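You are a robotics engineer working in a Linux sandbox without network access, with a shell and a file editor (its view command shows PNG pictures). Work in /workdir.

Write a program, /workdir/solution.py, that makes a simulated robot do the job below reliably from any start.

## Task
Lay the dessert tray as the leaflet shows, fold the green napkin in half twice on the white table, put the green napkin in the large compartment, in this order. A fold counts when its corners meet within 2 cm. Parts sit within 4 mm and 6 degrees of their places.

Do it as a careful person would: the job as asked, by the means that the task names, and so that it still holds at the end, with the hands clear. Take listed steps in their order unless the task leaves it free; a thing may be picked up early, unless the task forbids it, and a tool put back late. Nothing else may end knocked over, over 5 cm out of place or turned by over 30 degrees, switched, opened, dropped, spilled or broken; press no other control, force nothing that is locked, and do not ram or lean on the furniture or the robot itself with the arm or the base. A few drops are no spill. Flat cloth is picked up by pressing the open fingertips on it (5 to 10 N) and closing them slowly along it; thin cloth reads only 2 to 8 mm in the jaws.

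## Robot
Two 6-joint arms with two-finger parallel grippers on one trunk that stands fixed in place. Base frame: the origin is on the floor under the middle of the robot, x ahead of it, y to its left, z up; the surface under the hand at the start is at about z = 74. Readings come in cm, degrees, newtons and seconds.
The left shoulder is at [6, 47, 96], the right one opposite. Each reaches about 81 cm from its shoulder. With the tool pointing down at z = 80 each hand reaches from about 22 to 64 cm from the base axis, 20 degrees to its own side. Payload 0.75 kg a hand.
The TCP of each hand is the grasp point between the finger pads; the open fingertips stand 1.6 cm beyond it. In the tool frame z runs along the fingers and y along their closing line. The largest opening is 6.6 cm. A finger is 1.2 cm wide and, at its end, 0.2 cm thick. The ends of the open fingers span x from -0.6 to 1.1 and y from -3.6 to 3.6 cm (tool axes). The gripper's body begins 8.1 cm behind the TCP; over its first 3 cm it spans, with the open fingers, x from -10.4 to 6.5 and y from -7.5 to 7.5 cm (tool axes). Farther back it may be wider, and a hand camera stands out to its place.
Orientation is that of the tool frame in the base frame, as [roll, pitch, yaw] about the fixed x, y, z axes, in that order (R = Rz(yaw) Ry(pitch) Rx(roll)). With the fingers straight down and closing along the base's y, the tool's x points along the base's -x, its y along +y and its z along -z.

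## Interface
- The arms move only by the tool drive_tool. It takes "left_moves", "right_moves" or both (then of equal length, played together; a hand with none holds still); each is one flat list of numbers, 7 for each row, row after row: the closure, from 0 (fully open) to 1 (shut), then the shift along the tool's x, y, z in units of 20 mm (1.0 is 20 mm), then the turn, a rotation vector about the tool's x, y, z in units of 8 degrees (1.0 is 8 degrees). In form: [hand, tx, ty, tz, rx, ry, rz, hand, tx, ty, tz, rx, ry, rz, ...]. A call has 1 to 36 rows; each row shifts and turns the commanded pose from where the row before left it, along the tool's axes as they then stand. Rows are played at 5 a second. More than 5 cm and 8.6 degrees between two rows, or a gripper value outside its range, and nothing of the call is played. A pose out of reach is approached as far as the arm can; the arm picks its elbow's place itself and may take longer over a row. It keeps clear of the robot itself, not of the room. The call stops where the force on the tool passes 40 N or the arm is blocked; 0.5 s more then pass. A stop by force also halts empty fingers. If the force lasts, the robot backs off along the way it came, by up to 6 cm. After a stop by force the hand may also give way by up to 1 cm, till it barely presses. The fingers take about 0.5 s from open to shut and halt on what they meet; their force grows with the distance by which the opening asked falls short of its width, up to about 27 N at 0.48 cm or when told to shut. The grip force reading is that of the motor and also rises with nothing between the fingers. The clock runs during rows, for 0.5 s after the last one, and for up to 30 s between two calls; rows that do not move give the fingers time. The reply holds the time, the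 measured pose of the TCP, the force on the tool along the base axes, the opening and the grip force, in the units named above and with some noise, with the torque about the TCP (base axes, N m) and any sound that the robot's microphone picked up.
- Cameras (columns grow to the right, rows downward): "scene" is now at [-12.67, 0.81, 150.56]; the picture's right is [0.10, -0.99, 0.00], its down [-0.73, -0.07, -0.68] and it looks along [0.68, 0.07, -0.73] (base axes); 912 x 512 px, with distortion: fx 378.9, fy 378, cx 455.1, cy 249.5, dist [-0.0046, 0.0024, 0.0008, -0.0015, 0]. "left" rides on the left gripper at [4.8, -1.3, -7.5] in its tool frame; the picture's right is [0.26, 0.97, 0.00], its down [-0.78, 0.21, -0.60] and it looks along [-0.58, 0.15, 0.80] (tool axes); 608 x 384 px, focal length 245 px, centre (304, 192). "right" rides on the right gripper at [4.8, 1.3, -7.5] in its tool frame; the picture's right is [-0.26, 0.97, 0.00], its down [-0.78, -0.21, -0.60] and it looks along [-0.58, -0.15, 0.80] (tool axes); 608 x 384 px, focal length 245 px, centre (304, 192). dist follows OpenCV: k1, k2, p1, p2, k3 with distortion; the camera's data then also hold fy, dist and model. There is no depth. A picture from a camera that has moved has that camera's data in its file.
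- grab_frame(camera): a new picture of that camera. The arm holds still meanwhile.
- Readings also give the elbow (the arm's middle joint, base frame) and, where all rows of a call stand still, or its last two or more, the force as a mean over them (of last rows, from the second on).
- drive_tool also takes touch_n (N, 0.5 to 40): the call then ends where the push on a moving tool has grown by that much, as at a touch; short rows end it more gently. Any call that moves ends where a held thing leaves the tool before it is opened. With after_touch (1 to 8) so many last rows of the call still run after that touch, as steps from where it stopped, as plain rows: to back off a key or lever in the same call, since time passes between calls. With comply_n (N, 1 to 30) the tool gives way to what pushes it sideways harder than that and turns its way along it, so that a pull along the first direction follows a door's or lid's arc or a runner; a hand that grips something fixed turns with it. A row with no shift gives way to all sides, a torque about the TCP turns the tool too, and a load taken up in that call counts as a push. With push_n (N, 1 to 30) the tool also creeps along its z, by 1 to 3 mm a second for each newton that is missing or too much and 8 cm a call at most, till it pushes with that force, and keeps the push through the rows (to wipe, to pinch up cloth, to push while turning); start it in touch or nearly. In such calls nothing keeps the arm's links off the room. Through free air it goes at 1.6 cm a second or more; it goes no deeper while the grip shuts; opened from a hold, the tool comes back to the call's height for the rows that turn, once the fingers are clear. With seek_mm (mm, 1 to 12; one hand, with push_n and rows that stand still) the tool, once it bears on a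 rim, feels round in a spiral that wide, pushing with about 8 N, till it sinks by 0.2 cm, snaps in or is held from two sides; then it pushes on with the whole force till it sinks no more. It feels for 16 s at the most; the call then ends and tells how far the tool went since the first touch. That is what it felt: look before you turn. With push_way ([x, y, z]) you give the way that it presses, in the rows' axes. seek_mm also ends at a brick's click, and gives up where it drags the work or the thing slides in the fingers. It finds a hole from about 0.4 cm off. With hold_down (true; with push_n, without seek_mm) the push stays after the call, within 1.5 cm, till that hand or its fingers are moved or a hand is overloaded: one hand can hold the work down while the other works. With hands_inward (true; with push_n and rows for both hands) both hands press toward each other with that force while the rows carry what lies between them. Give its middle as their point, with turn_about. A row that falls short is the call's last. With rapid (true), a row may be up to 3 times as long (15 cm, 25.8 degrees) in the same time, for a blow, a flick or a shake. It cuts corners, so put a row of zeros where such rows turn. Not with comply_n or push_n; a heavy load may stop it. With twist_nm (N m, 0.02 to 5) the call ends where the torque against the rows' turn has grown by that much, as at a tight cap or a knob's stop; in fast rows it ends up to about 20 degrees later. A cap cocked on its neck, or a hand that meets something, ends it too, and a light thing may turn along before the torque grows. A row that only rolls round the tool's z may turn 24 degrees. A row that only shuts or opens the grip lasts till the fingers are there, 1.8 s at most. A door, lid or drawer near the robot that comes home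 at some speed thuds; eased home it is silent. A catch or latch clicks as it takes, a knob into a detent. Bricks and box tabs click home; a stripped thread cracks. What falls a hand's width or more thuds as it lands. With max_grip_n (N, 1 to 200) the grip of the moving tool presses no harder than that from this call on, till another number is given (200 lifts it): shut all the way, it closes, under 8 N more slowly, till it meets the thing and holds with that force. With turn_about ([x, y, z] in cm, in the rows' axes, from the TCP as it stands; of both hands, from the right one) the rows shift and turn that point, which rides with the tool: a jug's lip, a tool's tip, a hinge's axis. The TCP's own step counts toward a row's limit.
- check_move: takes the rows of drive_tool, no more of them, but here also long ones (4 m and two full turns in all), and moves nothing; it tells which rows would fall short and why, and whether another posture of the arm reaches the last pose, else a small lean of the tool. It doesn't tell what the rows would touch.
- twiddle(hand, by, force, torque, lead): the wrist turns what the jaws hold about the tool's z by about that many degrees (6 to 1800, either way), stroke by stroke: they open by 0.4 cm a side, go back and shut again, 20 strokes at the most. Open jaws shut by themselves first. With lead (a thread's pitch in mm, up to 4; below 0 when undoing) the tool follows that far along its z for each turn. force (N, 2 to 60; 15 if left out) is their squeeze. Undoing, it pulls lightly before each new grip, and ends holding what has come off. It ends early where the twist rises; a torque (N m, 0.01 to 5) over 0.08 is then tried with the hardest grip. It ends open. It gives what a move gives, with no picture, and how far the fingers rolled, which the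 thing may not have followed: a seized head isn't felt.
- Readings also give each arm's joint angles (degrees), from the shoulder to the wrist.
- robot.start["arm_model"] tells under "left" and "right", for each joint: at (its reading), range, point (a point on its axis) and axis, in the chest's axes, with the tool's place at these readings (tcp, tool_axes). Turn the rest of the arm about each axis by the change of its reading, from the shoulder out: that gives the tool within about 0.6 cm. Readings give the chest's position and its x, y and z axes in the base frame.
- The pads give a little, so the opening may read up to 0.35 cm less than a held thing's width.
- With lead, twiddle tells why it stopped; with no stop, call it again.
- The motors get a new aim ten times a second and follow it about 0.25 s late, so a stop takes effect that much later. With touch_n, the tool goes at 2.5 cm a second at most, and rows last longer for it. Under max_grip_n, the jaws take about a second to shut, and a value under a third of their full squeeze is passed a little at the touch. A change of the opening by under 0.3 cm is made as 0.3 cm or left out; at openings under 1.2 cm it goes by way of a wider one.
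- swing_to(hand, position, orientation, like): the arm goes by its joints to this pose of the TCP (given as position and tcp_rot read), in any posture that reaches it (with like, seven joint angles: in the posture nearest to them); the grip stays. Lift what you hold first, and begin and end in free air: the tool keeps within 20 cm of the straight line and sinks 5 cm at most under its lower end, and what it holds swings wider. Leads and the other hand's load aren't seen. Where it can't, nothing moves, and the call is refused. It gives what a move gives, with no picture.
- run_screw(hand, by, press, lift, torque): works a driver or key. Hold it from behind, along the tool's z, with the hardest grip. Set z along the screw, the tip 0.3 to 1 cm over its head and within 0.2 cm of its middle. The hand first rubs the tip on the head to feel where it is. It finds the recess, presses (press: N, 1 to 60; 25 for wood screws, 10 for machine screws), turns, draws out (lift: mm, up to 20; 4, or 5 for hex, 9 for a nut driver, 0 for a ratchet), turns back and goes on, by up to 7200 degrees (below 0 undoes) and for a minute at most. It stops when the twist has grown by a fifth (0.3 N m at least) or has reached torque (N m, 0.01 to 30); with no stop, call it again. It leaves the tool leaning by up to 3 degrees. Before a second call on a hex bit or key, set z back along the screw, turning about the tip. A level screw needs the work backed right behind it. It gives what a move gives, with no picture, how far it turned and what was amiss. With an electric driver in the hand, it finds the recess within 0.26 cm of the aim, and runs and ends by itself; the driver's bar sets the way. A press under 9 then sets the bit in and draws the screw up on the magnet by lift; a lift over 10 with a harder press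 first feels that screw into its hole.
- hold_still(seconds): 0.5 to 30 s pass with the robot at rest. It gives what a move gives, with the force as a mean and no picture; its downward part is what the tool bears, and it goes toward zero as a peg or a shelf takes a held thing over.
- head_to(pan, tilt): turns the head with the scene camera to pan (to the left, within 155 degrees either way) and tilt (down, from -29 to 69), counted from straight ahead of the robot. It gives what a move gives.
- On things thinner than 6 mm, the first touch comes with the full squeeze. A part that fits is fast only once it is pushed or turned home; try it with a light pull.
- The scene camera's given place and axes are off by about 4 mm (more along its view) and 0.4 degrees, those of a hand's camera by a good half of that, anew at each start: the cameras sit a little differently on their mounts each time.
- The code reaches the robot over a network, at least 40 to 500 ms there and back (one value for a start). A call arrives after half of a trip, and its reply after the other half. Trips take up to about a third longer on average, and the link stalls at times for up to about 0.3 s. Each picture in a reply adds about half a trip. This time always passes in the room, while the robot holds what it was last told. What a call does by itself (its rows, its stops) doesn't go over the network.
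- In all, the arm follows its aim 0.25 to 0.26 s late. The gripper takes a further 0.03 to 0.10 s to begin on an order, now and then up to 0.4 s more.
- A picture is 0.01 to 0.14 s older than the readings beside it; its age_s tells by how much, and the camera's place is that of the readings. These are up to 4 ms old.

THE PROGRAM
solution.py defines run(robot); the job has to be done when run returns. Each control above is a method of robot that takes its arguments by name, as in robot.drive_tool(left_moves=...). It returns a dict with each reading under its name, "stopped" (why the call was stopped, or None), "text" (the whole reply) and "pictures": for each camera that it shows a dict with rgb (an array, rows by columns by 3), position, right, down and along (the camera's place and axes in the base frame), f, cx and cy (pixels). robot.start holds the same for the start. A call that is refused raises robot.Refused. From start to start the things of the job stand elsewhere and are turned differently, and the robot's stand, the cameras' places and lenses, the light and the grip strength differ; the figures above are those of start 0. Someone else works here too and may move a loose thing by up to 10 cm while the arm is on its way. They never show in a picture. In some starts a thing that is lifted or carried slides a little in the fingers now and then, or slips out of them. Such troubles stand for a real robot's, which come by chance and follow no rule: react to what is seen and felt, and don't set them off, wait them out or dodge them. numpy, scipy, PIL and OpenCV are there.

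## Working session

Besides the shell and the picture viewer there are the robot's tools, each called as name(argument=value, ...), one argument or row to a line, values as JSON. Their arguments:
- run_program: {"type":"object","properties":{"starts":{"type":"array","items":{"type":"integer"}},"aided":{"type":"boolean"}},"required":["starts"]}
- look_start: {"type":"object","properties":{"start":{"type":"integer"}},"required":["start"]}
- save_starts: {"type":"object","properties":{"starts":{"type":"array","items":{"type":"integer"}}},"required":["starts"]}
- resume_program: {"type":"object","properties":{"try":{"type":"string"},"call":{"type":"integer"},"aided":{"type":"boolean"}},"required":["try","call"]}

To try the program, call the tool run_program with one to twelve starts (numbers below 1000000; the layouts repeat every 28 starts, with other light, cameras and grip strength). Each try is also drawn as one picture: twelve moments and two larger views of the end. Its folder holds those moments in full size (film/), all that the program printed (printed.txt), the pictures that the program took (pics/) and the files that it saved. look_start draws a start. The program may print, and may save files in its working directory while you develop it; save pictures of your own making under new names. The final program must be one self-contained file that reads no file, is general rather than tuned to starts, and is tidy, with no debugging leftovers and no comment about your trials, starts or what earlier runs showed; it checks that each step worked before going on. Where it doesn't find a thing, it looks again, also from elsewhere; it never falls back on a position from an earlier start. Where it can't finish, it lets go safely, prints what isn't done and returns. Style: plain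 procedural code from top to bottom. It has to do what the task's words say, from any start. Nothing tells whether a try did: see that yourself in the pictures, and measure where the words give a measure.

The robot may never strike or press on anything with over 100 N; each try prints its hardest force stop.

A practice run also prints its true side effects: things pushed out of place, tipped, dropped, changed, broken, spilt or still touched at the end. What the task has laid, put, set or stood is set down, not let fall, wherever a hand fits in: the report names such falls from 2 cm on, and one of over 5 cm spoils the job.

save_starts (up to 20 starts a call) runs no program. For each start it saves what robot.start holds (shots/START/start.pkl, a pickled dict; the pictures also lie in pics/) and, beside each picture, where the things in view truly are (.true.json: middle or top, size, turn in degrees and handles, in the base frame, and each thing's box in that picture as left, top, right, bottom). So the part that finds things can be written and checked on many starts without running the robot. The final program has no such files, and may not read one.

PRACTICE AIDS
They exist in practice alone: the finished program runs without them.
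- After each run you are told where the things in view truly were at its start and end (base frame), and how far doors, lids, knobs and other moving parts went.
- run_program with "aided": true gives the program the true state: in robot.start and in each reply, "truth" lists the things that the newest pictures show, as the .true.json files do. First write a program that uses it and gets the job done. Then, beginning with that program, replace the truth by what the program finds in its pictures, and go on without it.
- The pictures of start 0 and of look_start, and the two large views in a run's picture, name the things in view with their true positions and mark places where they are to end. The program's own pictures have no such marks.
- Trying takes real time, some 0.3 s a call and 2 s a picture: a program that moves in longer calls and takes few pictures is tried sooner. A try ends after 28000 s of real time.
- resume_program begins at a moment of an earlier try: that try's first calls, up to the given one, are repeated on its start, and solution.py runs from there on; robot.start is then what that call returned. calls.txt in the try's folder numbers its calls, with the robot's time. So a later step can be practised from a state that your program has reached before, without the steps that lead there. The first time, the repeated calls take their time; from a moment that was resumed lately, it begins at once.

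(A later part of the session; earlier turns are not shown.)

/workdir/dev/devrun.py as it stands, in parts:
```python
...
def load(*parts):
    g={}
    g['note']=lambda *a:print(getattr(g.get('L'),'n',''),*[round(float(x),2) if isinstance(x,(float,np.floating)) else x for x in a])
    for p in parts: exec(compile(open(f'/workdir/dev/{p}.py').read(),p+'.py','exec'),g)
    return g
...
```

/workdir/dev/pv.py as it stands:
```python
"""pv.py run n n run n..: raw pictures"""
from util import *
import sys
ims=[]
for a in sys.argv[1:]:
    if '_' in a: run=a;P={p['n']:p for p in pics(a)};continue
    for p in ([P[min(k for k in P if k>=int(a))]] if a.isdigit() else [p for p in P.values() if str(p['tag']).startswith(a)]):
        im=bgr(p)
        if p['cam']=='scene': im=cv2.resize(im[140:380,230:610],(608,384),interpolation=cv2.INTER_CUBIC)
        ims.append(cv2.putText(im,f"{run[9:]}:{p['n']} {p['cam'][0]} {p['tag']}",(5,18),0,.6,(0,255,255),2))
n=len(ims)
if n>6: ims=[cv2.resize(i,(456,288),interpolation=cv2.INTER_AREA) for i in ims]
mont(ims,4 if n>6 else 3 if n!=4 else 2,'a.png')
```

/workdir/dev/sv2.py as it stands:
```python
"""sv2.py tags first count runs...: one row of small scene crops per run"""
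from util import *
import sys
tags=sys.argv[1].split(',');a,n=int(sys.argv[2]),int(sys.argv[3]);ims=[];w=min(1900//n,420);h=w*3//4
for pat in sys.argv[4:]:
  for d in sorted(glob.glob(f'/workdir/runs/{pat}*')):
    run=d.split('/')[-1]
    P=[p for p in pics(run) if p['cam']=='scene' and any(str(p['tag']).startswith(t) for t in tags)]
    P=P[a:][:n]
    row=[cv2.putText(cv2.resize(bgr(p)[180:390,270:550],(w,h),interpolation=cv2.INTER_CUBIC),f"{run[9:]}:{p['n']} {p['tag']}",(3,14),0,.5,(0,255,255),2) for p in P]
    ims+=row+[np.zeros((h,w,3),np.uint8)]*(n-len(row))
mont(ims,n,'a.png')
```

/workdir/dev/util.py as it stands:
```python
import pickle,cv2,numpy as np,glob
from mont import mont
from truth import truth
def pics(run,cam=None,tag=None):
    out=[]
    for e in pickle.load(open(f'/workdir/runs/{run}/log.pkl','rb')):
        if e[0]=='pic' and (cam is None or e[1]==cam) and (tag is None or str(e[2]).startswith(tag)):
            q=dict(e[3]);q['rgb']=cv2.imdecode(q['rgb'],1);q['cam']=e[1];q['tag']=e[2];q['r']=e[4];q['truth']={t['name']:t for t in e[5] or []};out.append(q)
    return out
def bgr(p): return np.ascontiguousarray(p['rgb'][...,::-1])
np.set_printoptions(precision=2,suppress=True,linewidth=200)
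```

View /workdir/dev/b.png

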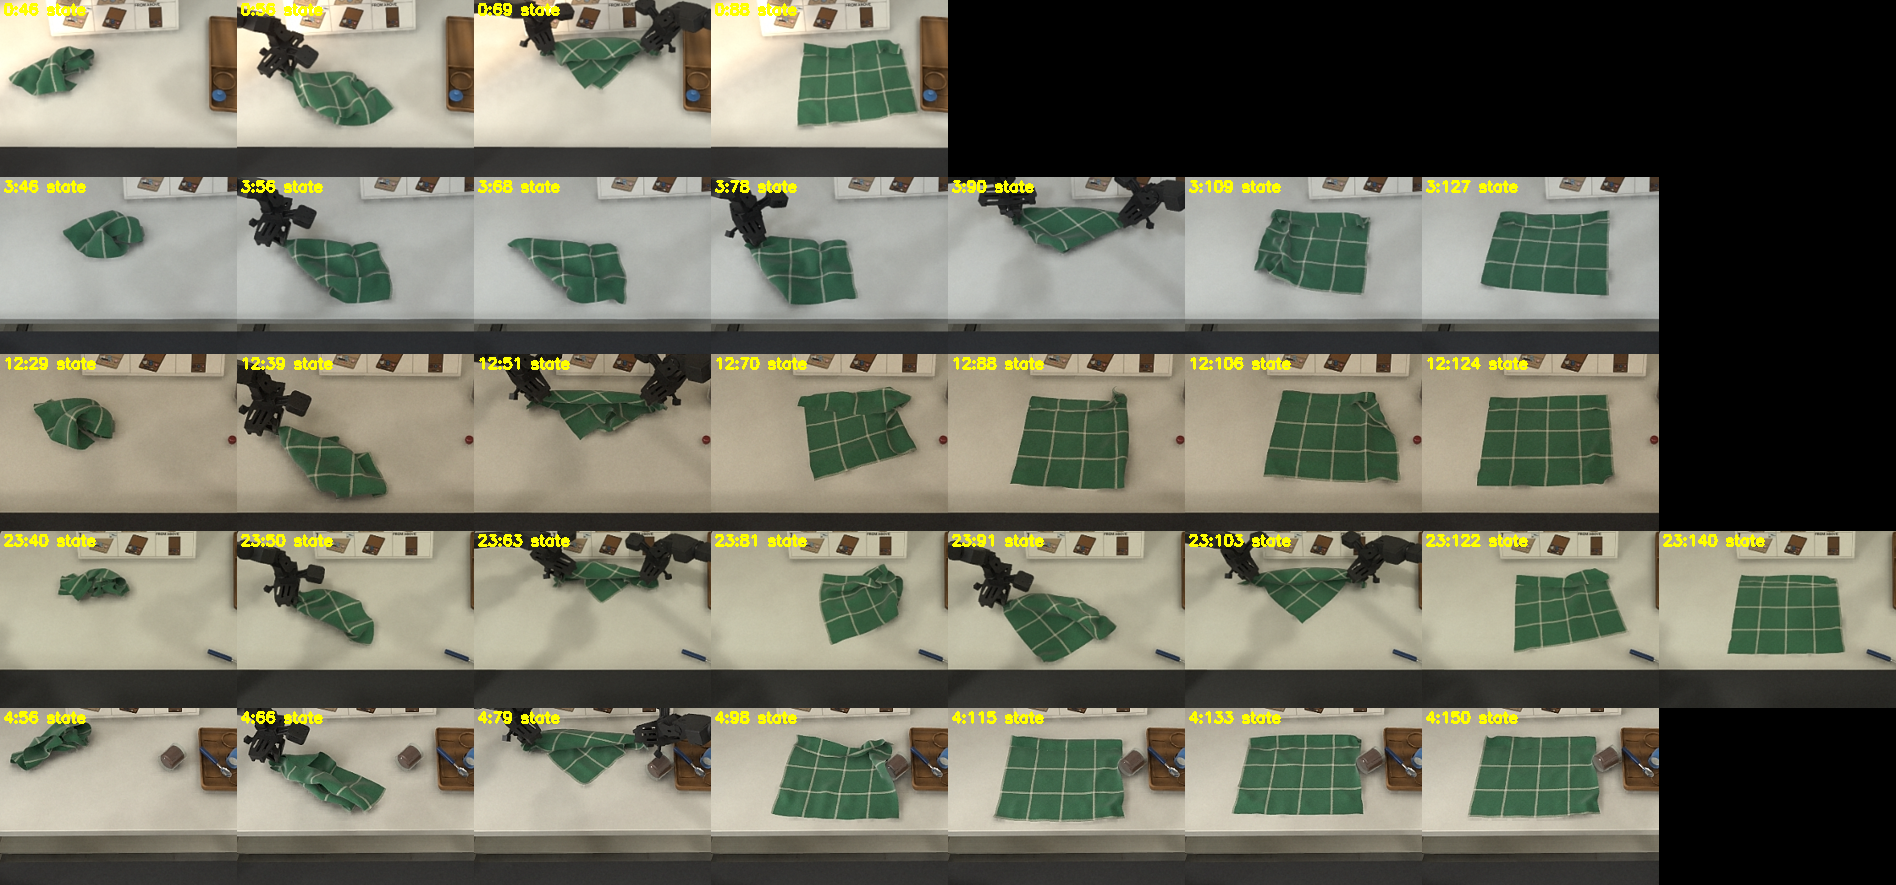

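```bash
cd /workdir/dev; sed -i "s#glob.glob(f'/workdir/runs/{pat}\*')#glob.glob(f'/workdir/runs/{pat}' if 'start' in pat else f'/workdir/runs/{pat}*')#" sv2.py; python sv2.py state 0 8 030_start2 030_start7 030_start13; for s in 2 7 13; do echo "== $s"; grep -E "STATE|STRIPE|STOP|shut|lane" ../runs/030_start$s/out.txt | cut -c1-170; done
```

```text
== 2
  STOP 7 quick_start>move>follow>drive stopped in row 3 (right hand): the held thing left the tool; the commanded pose is now the measured one
  STOP 13 quick_start>move>follow>drive stopped in row 10 (right hand): the held thing left the tool; the commanded pose is now the measured one
32 lane -6.0 57.39
34 STATE [] 0.22 [([47.0, 13.0], 103), ([56.0, 11.0], 98), ([59.0, 24.0], 146), ([59.0, 33.0], 107), ([55.0, 36.0], 103), ([48.0, 32.0], 129)]
39 shut left 0.25 [0.02 0.42 0.17]
44 STATE ['left'] 0.26 [([23.0, 7.0], 89), ([35.0, 4.0], 95), ([43.0, 17.0], 146)]
50 shut right 0.19 [ 0.11 -0.32 -0.19]
  STOP 55 guide>move>follow>drive stopped in row 4 (right hand): the force on the tool passed its limit at 40 N (the readings are from after the stop); the commanded pose
56 STATE ['left', 'right'] 0.95 [([48.0, -11.0], 105), ([54.0, -7.0], 120), ([56.0, 38.0], 61), ([51.0, 43.0], 21), ([49.0, 45.0], 8)]
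61 STATE [] 0.23 [([35.0, 3.0], 133), ([36.0, -3.0], 17), ([43.0, 2.0], 128), ([45.0, 24.0], 127), ([44.0, 28.0], 78)]
66 shut left 0.34 [0.39 0.58 0.46]
71 STATE ['left'] 0.33 [([29.0, 4.0], 77)]
77 shut right 0.4 [ 0.41  0.02 -0.15]
83 STATE ['left', 'right'] 0.26 [([47.0, 7.0], 95)]
90 shut left 0.31 [0.41 0.1  0.23]
101 STATE [] 0.46 [([45.0, -7.0], 111), ([55.0, -11.0], 67), ([62.0, -5.0], 96), ([63.0, 15.0], 70), ([59.0, 17.0], 146), ([41.0, 19.0], 112), ([38.0, 14.0], 122)]
106 shut left 0.19 [0.34 0.11 0.11]
111 STATE ['left'] 0.43 [([24.0, 1.0], 101), ([49.0, 16.0], 121), ([23.0, 10.0], 106)]
117 shut right 0.19 [ 0.45 -0.08 -0.22]
== 7
  STOP 18 quick_start>move>follow>drive stopped in row 2 (right hand): the held thing left the tool; the commanded pose is now the measured one
51 lane -6.0 60
53 STATE [] 0.23 [([49.0, 29.0], 40), ([52.0, 22.0], 91), ([56.0, 19.0], 127), ([64.0, 42.0], 91), ([59.0, 44.0], 132), ([51.0, 38.0], 118)]
59 shut left 0.25 [ 0.1   0.61 -0.12]
64 STATE ['left'] 0.39 [([33.0, 4.0], 99), ([50.0, 2.0], 106), ([33.0, 16.0], 107)]
70 shut right 0.22 [0.73 0.15 0.02]
76 STATE ['left', 'right'] 0.34 [([47.0, 13.0], 88), ([51.0, 7.0], 123)]
84 shut left 0.34 [ 0.63  0.46 -0.06]
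95 STATE [] 0.63 [([41.0, -10.0], 93), ([60.0, -10.0], 118), ([66.0, -6.0], 94), ([63.0, 21.0], 81), ([36.0, 17.0], 113)]
95 STRIPE 26.52 0.64 [16.25  8.75 16.5  11.75] 101.11
101 shut left 0.48 [ 0.2   0.08 -0.03]
101 shut right 0.42 [ 0.48 -0.05  0.07]
112 STATE [] 0.71 [([38.0, -7.0], 88), ([62.0, -6.0], 91), ([62.0, 22.0], 96), ([35.0, 23.0], 88)]
112 STRIPE 27.66 0.25 [14.75 13.   16.   12.25] 87.42
119 shut left 0.53 [ 0.15  0.39 -0.02]
119 shut right 0.28 [ 0.44 -0.52  0.1 ]
130 STATE [] 0.64 [([41.0, -7.0], 129), ([61.0, -9.0], 124), ([64.0, -7.0], 120), ([62.0, 21.0], 85), ([35.0, 18.0], 93)]
130 STRIPE 27.21 0.56 [14.25 10.5  16.5  10.5 ] 94.21
137 shut left 1.18 [ 0.17  0.26 -0.01]
137 shut right 1.18 [ 0.75 -0.32  0.08]
148 STATE [] 0.67 [([44.0, -9.0], 117), ([65.0, -7.0], 95), ([64.0, 22.0], 80), ([36.0, 18.0], 89)]
148 STRIPE 27.42 0.43 [13.5  10.75 16.5  12.5 ] 96.15
153 shut left 0.36 [ 0.16 -0.03 -0.01]
158 STATE ['left'] 0.35 [([35.0, 3.0], 121), ([39.0, -2.0], 144), ([48.0, -5.0], 75)]
165 shut right 1.15 [ 0.73 -0.49  0.12]
== 13
45 lane -6.0 60
47 STATE [] 0.23 [([38.0, 25.0], 104), ([45.0, 15.0], 99), ([55.0, 37.0], 112), ([51.0, 41.0], 85)]
52 shut left 1.31 [ 0.02 -0.24 -0.15]
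58 STATE ['left'] 0.33 [([28.0, 7.0], 84), ([42.0, -2.0], 108)]
64 shut right 0.87 [ 0.61 -0.16  0.35]
70 STATE ['left', 'right'] 0.72 [([54.0, -5.0], 129), ([57.0, -2.0], 123), ([63.0, 43.0], 143), ([65.0, 48.0], 9), ([62.0, 47.0], 144)]
75 STATE [] 0.28 [([31.0, 2.0], 81), ([35.0, -5.0], 81), ([44.0, -5.0], 91), ([45.0, 29.0], 68), ([34.0, 19.0], 126)]
80 shut left 0.25 [-0.55  0.52  0.02]
86 STATE ['left'] 0.5 [([32.0, 3.0], 144), ([37.0, -1.0], 129), ([49.0, 2.0], 115), ([23.0, 15.0], 103)]
91 shut right 0.35 [0.45 0.13 0.32]
97 STATE ['left', 'right'] 0.77 [([52.0, -6.0], 87), ([56.0, -2.0], 127), ([58.0, 45.0], 141), ([58.0, 50.0], 34)]
102 STATE [] 0.42 [([36.0, -5.0], 92), ([44.0, 1.0], 122), ([42.0, 36.0], 89)]
107 shut left 0.41 [0.06 0.09 0.01]
113 STATE ['left'] 0.44 [([30.0, 6.0], 137), ([38.0, -6.0], 92), ([49.0, 1.0], 117)]
118 shut right 1.03 [ 0.22 -0.16  0.21]
```

View /workdir/dev/a.png

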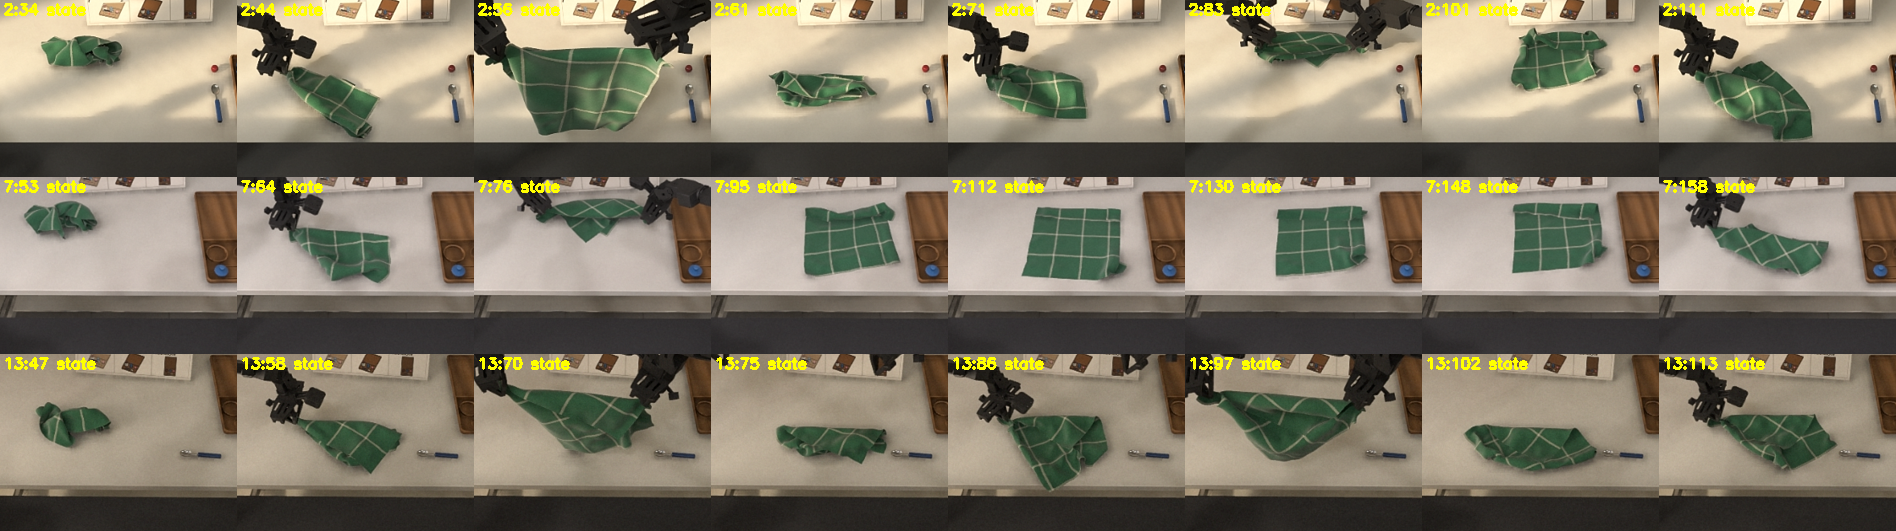

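```bash
cd /workdir/dev; python sv2.py fpre,fheld,fhang,fdown,fold 0 5 030_start0 030_start3 030_start12 030_start23; cp a.png b.png;  python sv2.py fpre,fheld,fhang,fdown,fold 5 5 030_start0 030_start3 030_start12 030_start23; for s in 0 3 12 23; do echo == $s; grep -E "press|shut" ../runs/030_start$s/out.txt | tail -8; done; python - <<'E'
import pickle
L=pickle.load(open('/workdir/runs/030_start13/log.pkl','rb'))
for e in L:
    if e[0]!='pic' and 64<e[-1]<71: print(e[-1],e[2],len(e[1].get('left_moves',[]))//7,e[3]['text'][:260].replace('\n','|'))
print([t for t in [e for e in L if e[0]=='pic'][-1][5] if 'napkin' in t['name']])
E
```

```text
== 0
101 press right lean 16 f 9.3 [ 0.2  -0.33 -0.2 ]
101 press left lean 8 f 6.7 [ 0.31  0.35 -0.09]
102 shut right 0.27 [ 0.44 -0.52 -0.21]
102 shut left 0.21 [ 0.43  0.52 -0.14]
127 press right lean 48 f 6.5 [-0.08 -0.12 -0.32]
127 press left lean 16 f 5.1 [ 0.33 -0.36 -0.04]
128 shut right 0.18 [ 0.08  0.14 -0.27]
128 shut left 0.24 [ 0.4  -0.63 -0.04]
== 3
150 press right lean 24 f 5.8 [-0.06 -0.11 -0.08]
150 press left lean 8 f 5.2 [0.16 0.26 0.17]
151 shut right 1.08 [-0.04 -0.12 -0.09]
151 shut left 0.19 [0.23 0.42 0.15]
177 press right lean 39 f 5.7 [ 0.18 -0.04 -0.08]
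177 press left lean 8 f 7.0 [ 0.14 -0.2   0.15]
178 shut right 0.19 [ 0.33 -0.02 -0.09]
178 shut left 0.89 [ 0.18 -0.2   0.16]
== 12
141 press right lean 16 f 6.4 [ 0.17 -0.28 -0.09]
141 press left lean 0 f 12.0 [-0.13  0.07  0.06]
142 shut right 0.18 [ 0.23 -0.35 -0.13]
142 shut left 0.68 [-0.09  0.12  0.07]
167 press right lean 48 f 6.0 [ 0.16  0.4  -0.1 ]
167 press left lean 16 f 6.7 [ 0.21 -0.11  0.1 ]
168 shut right 0.62 [ 0.35  0.61 -0.07]
168 shut left 0.18 [ 0.29 -0.38  0.11]
== 23
151 press right lean 16 f 6.3 [ 0.02  0.04 -0.26]
151 press left lean 0 f 8.5 [0.08 0.15 0.03]
152 shut right 0.36 [ 0.07 -0.05 -0.28]
152 shut left 0.18 [0.35 0.38 0.01]
181 press right lean 48 f 10.9 [ 0.21 -0.05 -0.27]
181 press left lean 16 f 6.9 [ 0.05 -0.07  0.07]
182 shut right 0.61 [ 0.32  0.23 -0.23]
182 shut left 0.68 [-0.02 -0.29  0.09]
65 pinch>move>follow>drive 0 t: 147.3|left_position: [46.05, 30.38, 76.37]|left_tcp_rot: [178.2, -0.1, 75.3]|left_force: [-1.3, 0.6, 2.7]|left_torque: [0.0, 0.16, 0.05]|left_gripper_width: 1.29|left_grip_force: 21.5|left_joint angles: [22.7, 33.8, 0.0, 101.4, -0.6, 43.1, -81.6]|left_elbow
66 guide>move>follow>drive 8 t: 149.4|left_position: [46.3, 30.24, 91.98]|left_tcp_rot: [177.2, -0.4, 75.7]|left_force: [0.7, 0.5, -6.9]|left_torque: [-0.16, -0.35, -0.03]|left_gripper_width: 1.29|left_grip_force: 21.9|left_joint angles: [23.0, 17.6, 0.0, 93.7, -1.0, 66.0, -81.0]|left_elb
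67 guide>move>follow>drive 15 t: 151.3|left_position: [37.37, 29.29, 100.48]|left_tcp_rot: [173.7, 5.0, 103.1]|left_force: [9.2, -4.8, 0.1]|left_torque: [-0.11, -0.38, -0.04]|left_gripper_width: 1.29|left_grip_force: 21.9|left_joint angles: [29.8, -3.9, 0.0, 105.6, -0.8, 70.4, -46.7]|left_
69 guide>move>follow>drive 29 t: 152.3|left_position: [35.69, 29.14, 100.74]|left_tcp_rot: [175.2, 4.3, 106.5]|left_force: [10.4, -6.8, 0.8]|left_torque: [-0.26, -0.29, 0.02]|left_gripper_width: 1.29|left_grip_force: 22.3|left_joint angles: [31.4, -5.6, 0.0, 106.8, -0.8, 72.4, -41.7]|left_
[{'name': 'green napkin', 'centre': [34.2, 13.4, 96.0], 'corners': [[31.4, 31.9, 101.1], [31.6, -7.4, 98.0], [40.0, 0.9, 94.8], [33.8, 33.3, 102.5]], 'top_z': 103.3, 'own_corners': [[36.5, 15.6, 79.1], [32.3, -7.0, 96.6], [29.8, 7.1, 92.9], [31.4, 31.9, 101.1]], 'lies_open': 0.25}]
```

View /workdir/dev/b.png

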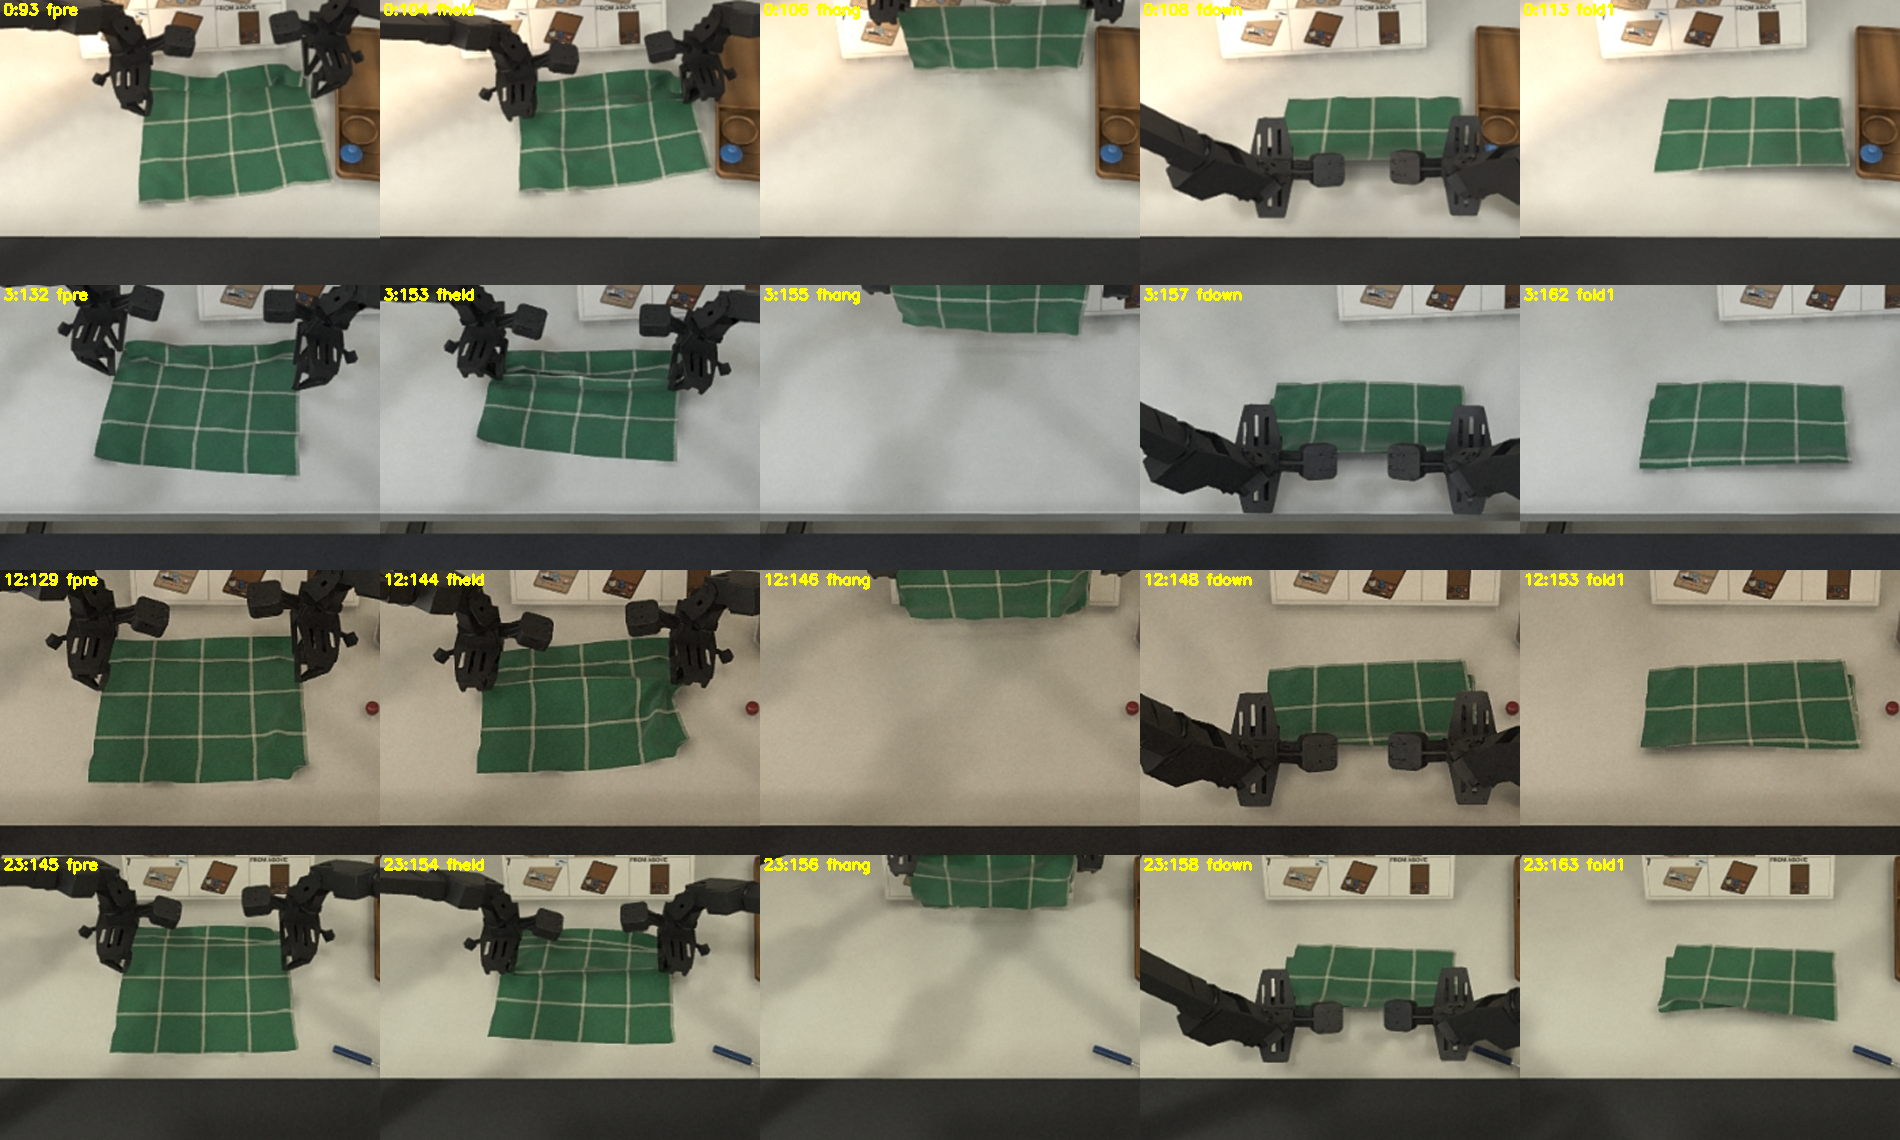

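View /workdir/dev/a.png

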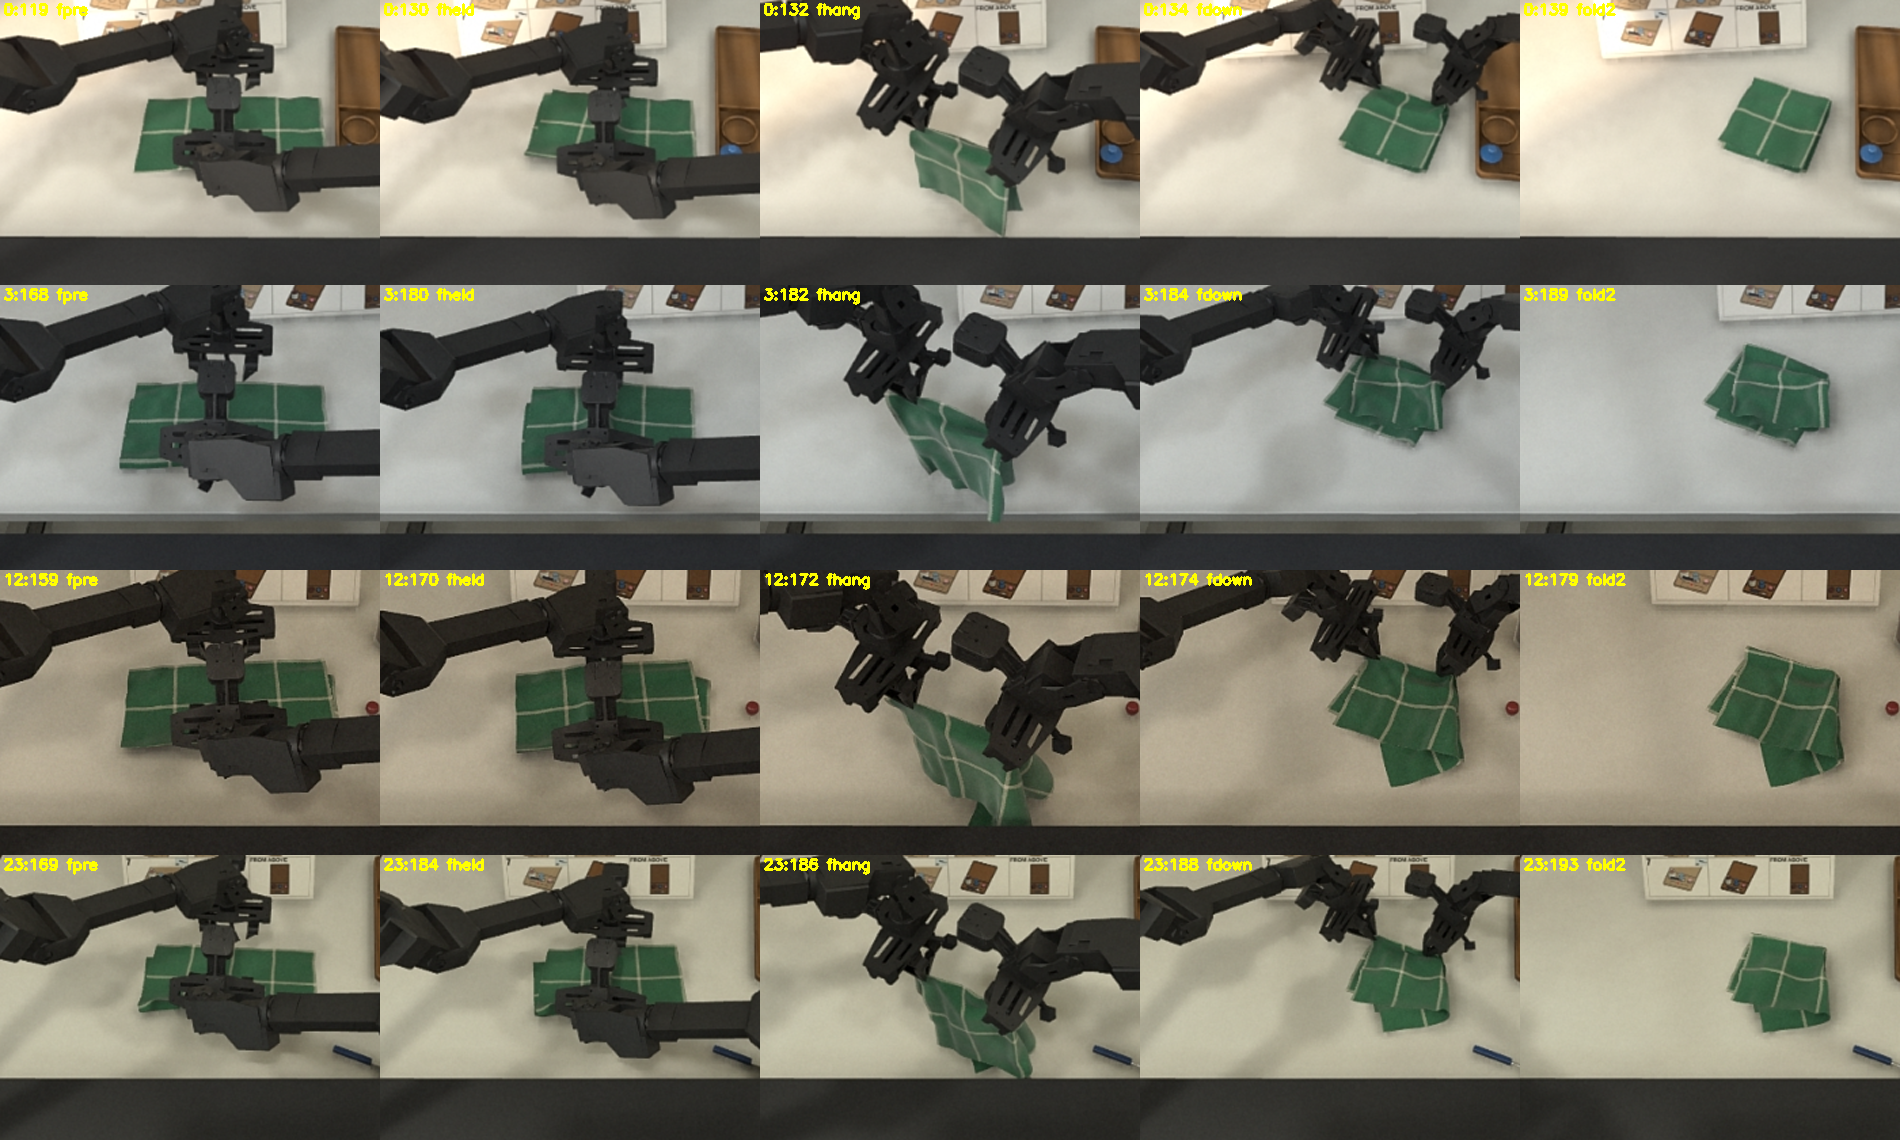

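```bash
cd /workdir/dev; python - <<'E'
import pickle
L=pickle.load(open('/workdir/runs/030_start13/log.pkl','rb'))
for e in L:
    if e[0]!='pic' and e[-1] in(67,69): print(e[-1],e[3]['stopped'],e[3]['text'].replace('\n','|')[-900:])
E
grep -n "" ../runs/030_start13/calls.txt | sed -n 64,72p | cut -c1-200; cat x8.py; cat x9.py; grep -h differ ../runs/030_start*/out.txt | awk '{print $3}' | sort -n | tr '\n' ' '; grep CHECKP ../runs/030*/out.txt
```

```text
67 None |left_force: [9.2, -4.8, 0.1]|left_torque: [-0.11, -0.38, -0.04]|left_gripper_width: 1.29|left_grip_force: 21.9|left_joint angles: [29.8, -3.9, 0.0, 105.6, -0.8, 70.4, -46.7]|left_elbow: [9.41, 45.11, 126.29]|right_position: [35.7, -2.66, 97.87]|right_tcp_rot: [177.5, 16.2, -119.2]|right_force: [11.3, 15.2, 1.5]|right_torque: [0.28, -0.27, 0.08]|right_gripper_width: 0.35|right_grip_force: 21.9|right_joint angles: [54.6, 25.1, 0.0, 71.8, -175.4, -67.4, 172.2]|right_elbow: [16.5, -32.2, 120.59]|right hand out of reach, approached as far as the arm can: row 6 (row 6: joint 4 at its end (1 is at the shoulder); short by 2.0 cm and 6.0 degrees)|left joints allow a turn about the tool's z of: [120.0, -220.0]|right joints allow a turn about the tool's z of: [0.0, -340.0]|chest position: [0.0, 0.01, 95.99]|chest axes: [[1.0, 0.0, 0.0], [0.0, 1.0, 0.0], [0.0, 0.0, 1.0]]|head pan, tilt: [0.1, 49.9]
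69 None |left_force: [10.4, -6.8, 0.8]|left_torque: [-0.26, -0.29, 0.02]|left_gripper_width: 1.29|left_grip_force: 22.3|left_joint angles: [31.4, -5.6, 0.0, 106.8, -0.8, 72.4, -41.7]|left_elbow: [8.6, 45.4, 126.41]|right_position: [35.0, -3.16, 98.2]|right_tcp_rot: [177.2, 15.4, -119.3]|right_force: [12.0, 15.3, 1.3]|right_torque: [0.3, -0.36, 0.41]|right_gripper_width: 0.35|right_grip_force: 22.3|right_joint angles: [54.9, 23.9, 0.0, 73.0, -175.3, -68.2, 172.6]|right_elbow: [16.11, -32.6, 121.01]|right hand out of reach, approached as far as the arm can: row 1 (row 1: joint 4, 6 at its end (1 is at the shoulder); short by 0.7 cm and 3.0 degrees)|left joints allow a turn about the tool's z of: [130.0, -210.0]|right joints allow a turn about the tool's z of: [0.0, -350.0]|chest position: [0.0, 0.01, 95.99]|chest axes: [[1.0, 0.0, 0.0], [0.0, 1.0, 0.0], [0.0, 0.0, 1.0]]|head pan, tilt: [0.1, 49.9]
64:64 145.6 s drive_tool
65:65 147.3 s drive_tool
66:66 149.4 s drive_tool
67:67 151.3 s drive_tool
68:68 151.4 s grab_frame
69:69 152.3 s drive_tool
70:70 152.4 s grab_frame
71:71 153.8 s drive_tool
72:72 155.6 s drive_tool
def corners():
    S['robot'].grab_frame(camera='right');return np.array(L.truth[NAPKIN]['own_corners'])
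def probe(spot,yaw,depth,opening=5.4,steps=4,hand='right',lift=False):
    p,R=hand_pose(hand,at(spot,TABLE),yaw,True,OPENING)[1]
    S['closure'][hand]=1-opening/OPENING
    if norm(tcp(hand)[0]-p)>15: travel({hand:within_reach(hand,p+5*UP,R)},alone=False)
    else: move({hand:way(hand,p+4*UP,R)})
    move({hand:[(p+0.8*UP,R)]},step=1.5,rest=1);f0=S['reply'][hand+'_force'][2]
    move({hand:[(p-depth*UP,R)]},step=0.5,rest=1);f1=S['reply'][hand+'_force'][2];z1=fingertips(hand)[2]-(p+R@TIPS)[2]
    L.tag='pressed';C0=corners()
    set_jaws([hand],0,steps);L.tag='shut';C1=corners();f2=S['reply'][hand+'_force'][2];z2=fingertips(hand)[2]-(p+R@TIPS)[2]
    note('PROBE',spot,int(yaw),'lean',int(np.degrees(np.arcsin(-R[2,0]))),depth,'f',f1-f0,f2-f0,'z',z1,z2,'moved',norm(C1-C0).round(1),'w',width(hand))
    if lift:
        move({hand:[(p+8*UP,R)]},step=1.5,rest=1);L.tag='up';note(corners().round(1).tolist(),width(hand));return
    set_jaws([hand],opening,4)
    move({hand:[(p+4*UP,R)]},step=1.5)
def main(robot):
    restore(robot)
    K=np.array([51.5,-0.6]);out=5;o=rot_z(out)[:2,0]
    probe(K-5.5*o,out+90,1.0)
    probe(K-6.5*o,out,0.4)
    probe(K-6.5*o,out,1.0)
    probe(K-5.5*o,out+90,1.8)
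    probe(K-2*o,out+90,0.6,6.6,lift=True)
def gather(hand,pin,inward,depth=0.3,opening=6.6,n=8):
    """one tip pins the cloth at pin, the other sweeps in along inward"""
    w=rot_z(inward)[:,0]
    c,(p,R)=min((hand_pose(hand,at(pin,TABLE)-opening/2*w,inward+s,True,OPENING) for s in(90,-90)),key=lambda o:o[0])
    S['closure'][hand]=1-opening/OPENING
    travel({hand:within_reach(hand,p+6*UP,R)},alone=False)
    move({hand:[(p+0.8*UP,R)]},step=1.5,rest=1);f0=S['reply'][hand+'_force'][2]
    move({hand:[(p-depth*UP,R)]},step=0.5,rest=1);f1=S['reply'][hand+'_force'][2]
    L.tag='pressed';C0=corners()
    drive({hand:[np.r_[c,opening/2/n*w@R/2,0,0,0] for c in np.linspace(S['closure'][hand],1,n+1)[1:]]+[[1,0,0,0,0,0,0]]});S['closure'][hand]=1
    L.tag='shut';C1=corners();yaw=heading(-R[:,0])
    note('GATHER',c,int(yaw),'lean',int(np.degrees(np.arcsin(-R[2,0]))),'f',f1-f0,'tips',fingertips(hand)-at(pin,TABLE),'moved',norm(C1-C0).round(1),'w',width(hand))
    return yaw
def up_and_down(pin,inward,yaw,length):
    o=rot_z(inward)[:2,0];k=length/16
    guide([{'right':(at(pin+a*k*o,TABLE+z*k),yaw)} for a,z in((0,2),(1.5,7),(5,12),(11,16),(16,20))],1.5,4);snapshot('chang','scene','right')
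    guide([{'right':(at(pin+a*k*o,TABLE+z*k),yaw)} for a,z in((19,17.5),(16,15.5),(10,13.5),(5,10),(1,5.5),(-2,1.2))],1.5);snapshot('cdown','scene','right')
    set_jaws(['right'],2.5,2);p,R=tcp('right');move({'right':[(p+6*UP,R)]},step=1.2);gaps('carried')
def main(robot):
    restore(robot)
    inward=-33;pin=np.array([34.4,2.4])+4*rot_z(inward)[:2,0]
    up_and_down(pin,inward,gather('right',pin,inward),15)
def rel(inward):
    C=corners();F=rot_z(inward);D=(C-fingertips('right')*[1,1,0])@F;note('   along',D[:,0].round(1),'aside',D[:,1].round(1),'z',(D[:,2]-TABLE).round(1))
def main(robot):
    restore(robot)
    inward=-33;pin=np.array([34.4,2.4])+4*rot_z(inward)[:2,0]
    yaw=gather('right',pin,inward);o=rot_z(inward)[:2,0];L.tag='';rel(inward)
    guide([{'right':(at(pin+a*o,TABLE+z),yaw)} for a,z in((0,2),(1.5,7),(5,12),(10,15),(14,19))],1.5,1)
    inward=-60;yaw=30;o=rot_z(inward)[:2,0];pin=np.array([42,-3])
    guide([{'right':(at(pin+a*o,TABLE+z),yaw)} for a,z in((18,17),)],1.5,3);rel(inward)
    for a,z in((15,14.5),(12,13.5),(9,12.5),(5,9.5),(1,5),(-2,1.2),(-4,1.2),(-6,1.2),(-9,1.2),(-12,1.2),(-16,1.2)):
        guide([{'right':(at(pin+a*o,TABLE+z),yaw)}],1.5,0);rel(inward)
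    set_jaws(['right'],2.5,2);p,R=tcp('right');move({'right':[(p+6*UP,R)]},step=1.2);rel(inward);gaps('carried')
def rolled(place,yaw,inward,roll):
    p,R=hand_pose('right',place,yaw)[1];Q=rot_z(inward)@rot_y(-roll)@rot_z(-inward)@R
    return place-Q@TIPS,Q
def main(robot):
    restore(robot)
    inward=-33;pin=np.array([34.4,2.4])+4*rot_z(inward)[:2,0]
    yaw=gather('right',pin,inward);o=rot_z(inward)[:2,0];L.tag='';rel(inward)
    guide([{'right':(at(pin+a*o,TABLE+z),yaw)} for a,z in((0,2),(1.5,7),(5,12),(10,15),(14,19))],1.5,1)
    inward=-40;yaw=50;o=rot_z(inward)[:2,0];pin=np.array([33,4])
    base=[(20,17),(17,14.5),(14,13.5),(11,12.5),(7,9.5),(3,5),(0,1.2)]
    long=[(27,17),(26,15.2),(22,14.1),(16,13.3),(11,12),(6,9),(2,5),(0,1.2)]
    short=[(21,17),(21,15),(19,13.8),(11,13),(6,10),(2,5.5),(0,1.2)]
    for name,path,roll,step,dz in (('long',long,0,1.5,0),('short',short,0,1.5,0),('roll',base,45,1.5,0),('fast',base,0,4.5,0),('low',long,0,1.5,-1.2),('high',short,0,1.5,1.2),('base',base,0,1.5,0)):
        P=[rolled(at(pin+a*o,TABLE+z+dz*z/14),yaw,inward,roll) for a,z in path]
        move({'right':[P[3],P[0]]},step=2.5,rest=3);note(name,min(ease('right',*q) for q in P));rel(inward);L.tag='h'+name;S['robot'].grab_frame(camera='scene')
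        move({'right':P[1:]},step=step,rest=1);L.tag='';rel(inward)
def corners(cam='scene'):
    S['robot'].grab_frame(camera=cam);return np.array(L.truth[NAPKIN]['own_corners'])
def rel(tag,inward):
    L.tag=tag;C=corners();L.tag='';D=(C-(fingertips('right')+fingertips('left'))/2*[1,1,0])@rot_z(inward);note(tag,' along',D[:,0].round(1),'aside',D[:,1].round(1),'z',(D[:,2]-TABLE).round(1),width('left'),width('right'))
def main(robot):
    restore(robot)
    pic=look('scene');cloth=cloth_map(pic);m,s,a=rect(cloth);line=stripe(pic,cloth,m,a)
    spots = [line[abs(norm(line - tip) - inset).argmin()] for tip, inset in zip(line[[0, -1]], (1.8,3.8))]
    middle, start, span = np.mean(spots, axis=0), heading(spots[1] - spots[0]), norm(spots[1] - spots[0])
    long=[(27,17),(26,15.2),(22,14.1),(16,13.3),(11,12),(6,9),(2,5),(0,1.5)]
    short=[(21,17),(21,15),(19,13.8),(15,13.4),(11,13),(6,10),(2,5.5),(0,1.5)]
    V=[('long',long,65,-1,(53,-2),0,.3),('longs',long,65,-1,(53,-2),0,1.0),('short',short,65,-1,(51,-1),0,.3),('back',long,65,1,(34,7),0,.3),('backroll',long,65,1,(34,7),40,.3)]
    stops=[(at(middle, TABLE), start, span, 0),(at(middle, TABLE + 13), start + 10, span + .3, 0)]
    for name,path,way,sense,end,roll,st in V:
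        o=sense*rot_z(way-90)[:2,0];P=[(at(np.array(end)+a*o,TABLE+z),way,span+st,roll) for a,z in path]
        stops+=[(at(np.array(end)+14*o,TABLE+17),way,span+st,roll)]+P
    cost,poses=plan_ridge(stops);note(cost)
    C0=corners();note(C0.tolist(),spots)
    pinch({hand: poses[hand][0] for hand in SIDE});note((corners()-C0).tolist())
    move({hand: poses[hand][1:2] for hand in SIDE}, step=1.5)
    for k,(name,path,way,sense,*_) in enumerate(V):
        k=2+9*k;inw=way-90*sense
        move({hand: poses[hand][k:k+2] for hand in SIDE}, step=2, rest=4);rel('h'+name,inw)
        move({hand: poses[hand][k+2:k+9] for hand in SIDE}, step=1.5, rest=1);rel('d'+name,inw)
def main(robot):
    restore(robot)
    pic=look('scene');cloth=cloth_map(pic);m,s,a=rect(cloth);line=stripe(pic,cloth,m,a)
    spots = [line[abs(norm(line - tip) - inset).argmin()] for tip, inset in zip(line[[0, -1]], (1.8,3.3))]
    middle, start, span = np.mean(spots, axis=0), heading(spots[1] - spots[0]), norm(spots[1] - spots[0])
    stops=[(at(middle, TABLE), start, span, 0),(at(middle, TABLE + 7), start, span + .3, 0),(at(middle, TABLE + 13), start, span + .3, 0),(at(middle, TABLE + 18), start+10, span + .3, 0),(at(middle, TABLE + 18), 70, span + .3, 0),(at(middle, TABLE + 18), 70, span + 1.3, 0)]
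    cost,P=plan_ridge(stops);poses={h:P[h][0] for h in SIDE}
    for hand in poses: S["closure"][hand] = 1 - PINCH / OPENING
    travel({hand: within_reach(hand, p + 7 * UP - 2 * R[:, 2], R) for hand, (p, R) in poses.items()}, alone=False)
    move({hand: [(p + 0.8 * UP, R)] for hand, (p, R) in poses.items()}, step=1.5, rest=1)
    move({hand: [(p - 0.5 * UP, R)] for hand, (p, R) in poses.items()}, step=0.5, rest=1)
    L.tag='a';C0=corners('left')
    for o in (4,2.7,1.4,0):
        set_jaws(SIDE,o);note(o,(corners('left')-C0).round(1).tolist(),fingertips('left'),fingertips('right'))
    for k in range(1,6):
        move({h:[P[h][k]] for h in SIDE},step=1.5,rest=2);L.tag='a';corners('left');rel('a' if k>3 else '',stops[k][1]+90);note(norm(fingertips('left')-fingertips('right')),span,S['reply']['left_force'],S['reply']['right_force'])
0.25 0.25 0.25 0.25 0.25 0.25 0.25 0.25 0.25 0.25 0.25 0.25 0.25 0.25 0.25 0.25 0.25 0.25 0.25 0.25 0.25 0.25 0.25 0.25 0.25 0.25 0.25 0.25 0.25 0.25 0.35 0.35 0.35 0.35 0.35 0.35 0.35 0.35 0.35 0.5 0.5 0.5 0.5 0.5 0.5 0.5 0.5 0.5 0.5 0.5 0.5 0.56 0.56 0.56 0.71 0.71 0.71 0.71 0.75 0.75 0.75 0.79 1.0 1.06 1.06 1.25 1.25 1.25 1.35 1.5 1.6 1.75 1.75 2.02 2.12 2.14 2.15 2.46 ../runs/030_start0/out.txt:89 CHECKPOINT spread 278.6
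../runs/030_start0/out.txt:114 CHECKPOINT fold1 334.4
../runs/030_start0/out.txt:140 CHECKPOINT fold2 392.2
../runs/030_start12/out.txt:125 CHECKPOINT spread 312.6
../runs/030_start12/out.txt:154 CHECKPOINT fold1 370.9
../runs/030_start12/out.txt:180 CHECKPOINT fold2 421.9
../runs/030_start23/out.txt:141 CHECKPOINT spread 354.0
../runs/030_start23/out.txt:164 CHECKPOINT fold1 401.5
../runs/030_start23/out.txt:194 CHECKPOINT fold2 453.7
../runs/030_start3/out.txt:128 CHECKPOINT spread 319.9
../runs/030_start3/out.txt:163 CHECKPOINT fold1 372.3
../runs/030_start3/out.txt:190 CHECKPOINT fold2 416.9
../runs/030_start4/out.txt:151 CHECKPOINT spread 382.9
../runs/030_start4/out.txt:157 CHECKPOINT fold1 399.9
```

```bash
cd /workdir/dev; python pv.py 030_start23 143 144 167 168 030_start12 127 128; python - <<'E'
import pickle
L=pickle.load(open('/workdir/runs/030_start13/log.pkl','rb'))
for e in L:
    if e[0]!='pic' and e[-1]<46 and 'right_moves' in e[1]: print(e[-1],e[2][-30:],e[3]['right_joint angles'][4:],end=' | ')
E
```

```text
1 park>move>follow>drive [-0.4, 77.9, -48.2] | 10 quick_start>move>follow>drive [2.6, 46.9, -11.2] | 11 uick_start>grip>set_jaws>drive [2.6, 46.8, -11.2] | 12 main>quick_start>grip>drive [2.6, 46.8, -11.2] | 13 quick_start>move>follow>drive [4.2, 25.1, -13.3] | 14 ain>quick_start>set_jaws>drive [4.3, 25.1, -13.3] | 15 park>move>follow>drive [0.4, 78.0, -49.0] | 22 quick_start>move>follow>drive [-3.6, 35.9, 2.6] | 23 uick_start>grip>set_jaws>drive [-3.4, 34.8, 2.9] | 24 main>quick_start>grip>drive [-3.4, 34.8, 2.9] | 25 quick_start>move>follow>drive [-8.1, 15.3, 7.5] | 26 ain>quick_start>set_jaws>drive [-9.2, 14.8, 8.8] | 27 quick_start>move>follow>drive [-0.6, 25.1, -4.2] | 28 uick_start>grip>set_jaws>drive [-0.2, 25.4, -4.7] | 29 main>quick_start>grip>drive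 [-0.2, 25.4, -4.7] | 30 quick_start>move>follow>drive [3.3, -11.4, -7.2] | 31 ain>quick_start>set_jaws>drive [0.4, -12.0, -4.7] | 32 quick_start>move>follow>drive [12.2, -0.6, -16.2] | 33 quick_start>move>follow>drive [9.0, -5.7, 35.2] | 34 uick_start>grip>set_jaws>drive [9.0, -5.5, 35.2] | 35 main>quick_start>grip>drive [9.0, -5.4, 35.2] | 36 quick_start>move>follow>drive [-175.3, -52.9, 140.2] | 37 ain>quick_start>set_jaws>drive [-175.3, -53.3, 139.8] | 38 park>move>follow>drive [-175.5, -72.2, 132.5] | 40 quick_start>move>follow>drive [-175.3, -55.3, 143.4] | 41 uick_start>grip>set_jaws>drive [-175.2, -55.1, 143.0] | 42 main>quick_start>grip>drive [-175.2, -55.1, 143.0] | 43 quick_start>move>follow>drive [-175.4, -57.8, 139.4] | 44 ain>quick_start>set_jaws>drive [-175.5, -58.0, 138.8] | 45 ain>quick_start>set_jaws>drive [-175.4, -58.0, 138.8] | 
```

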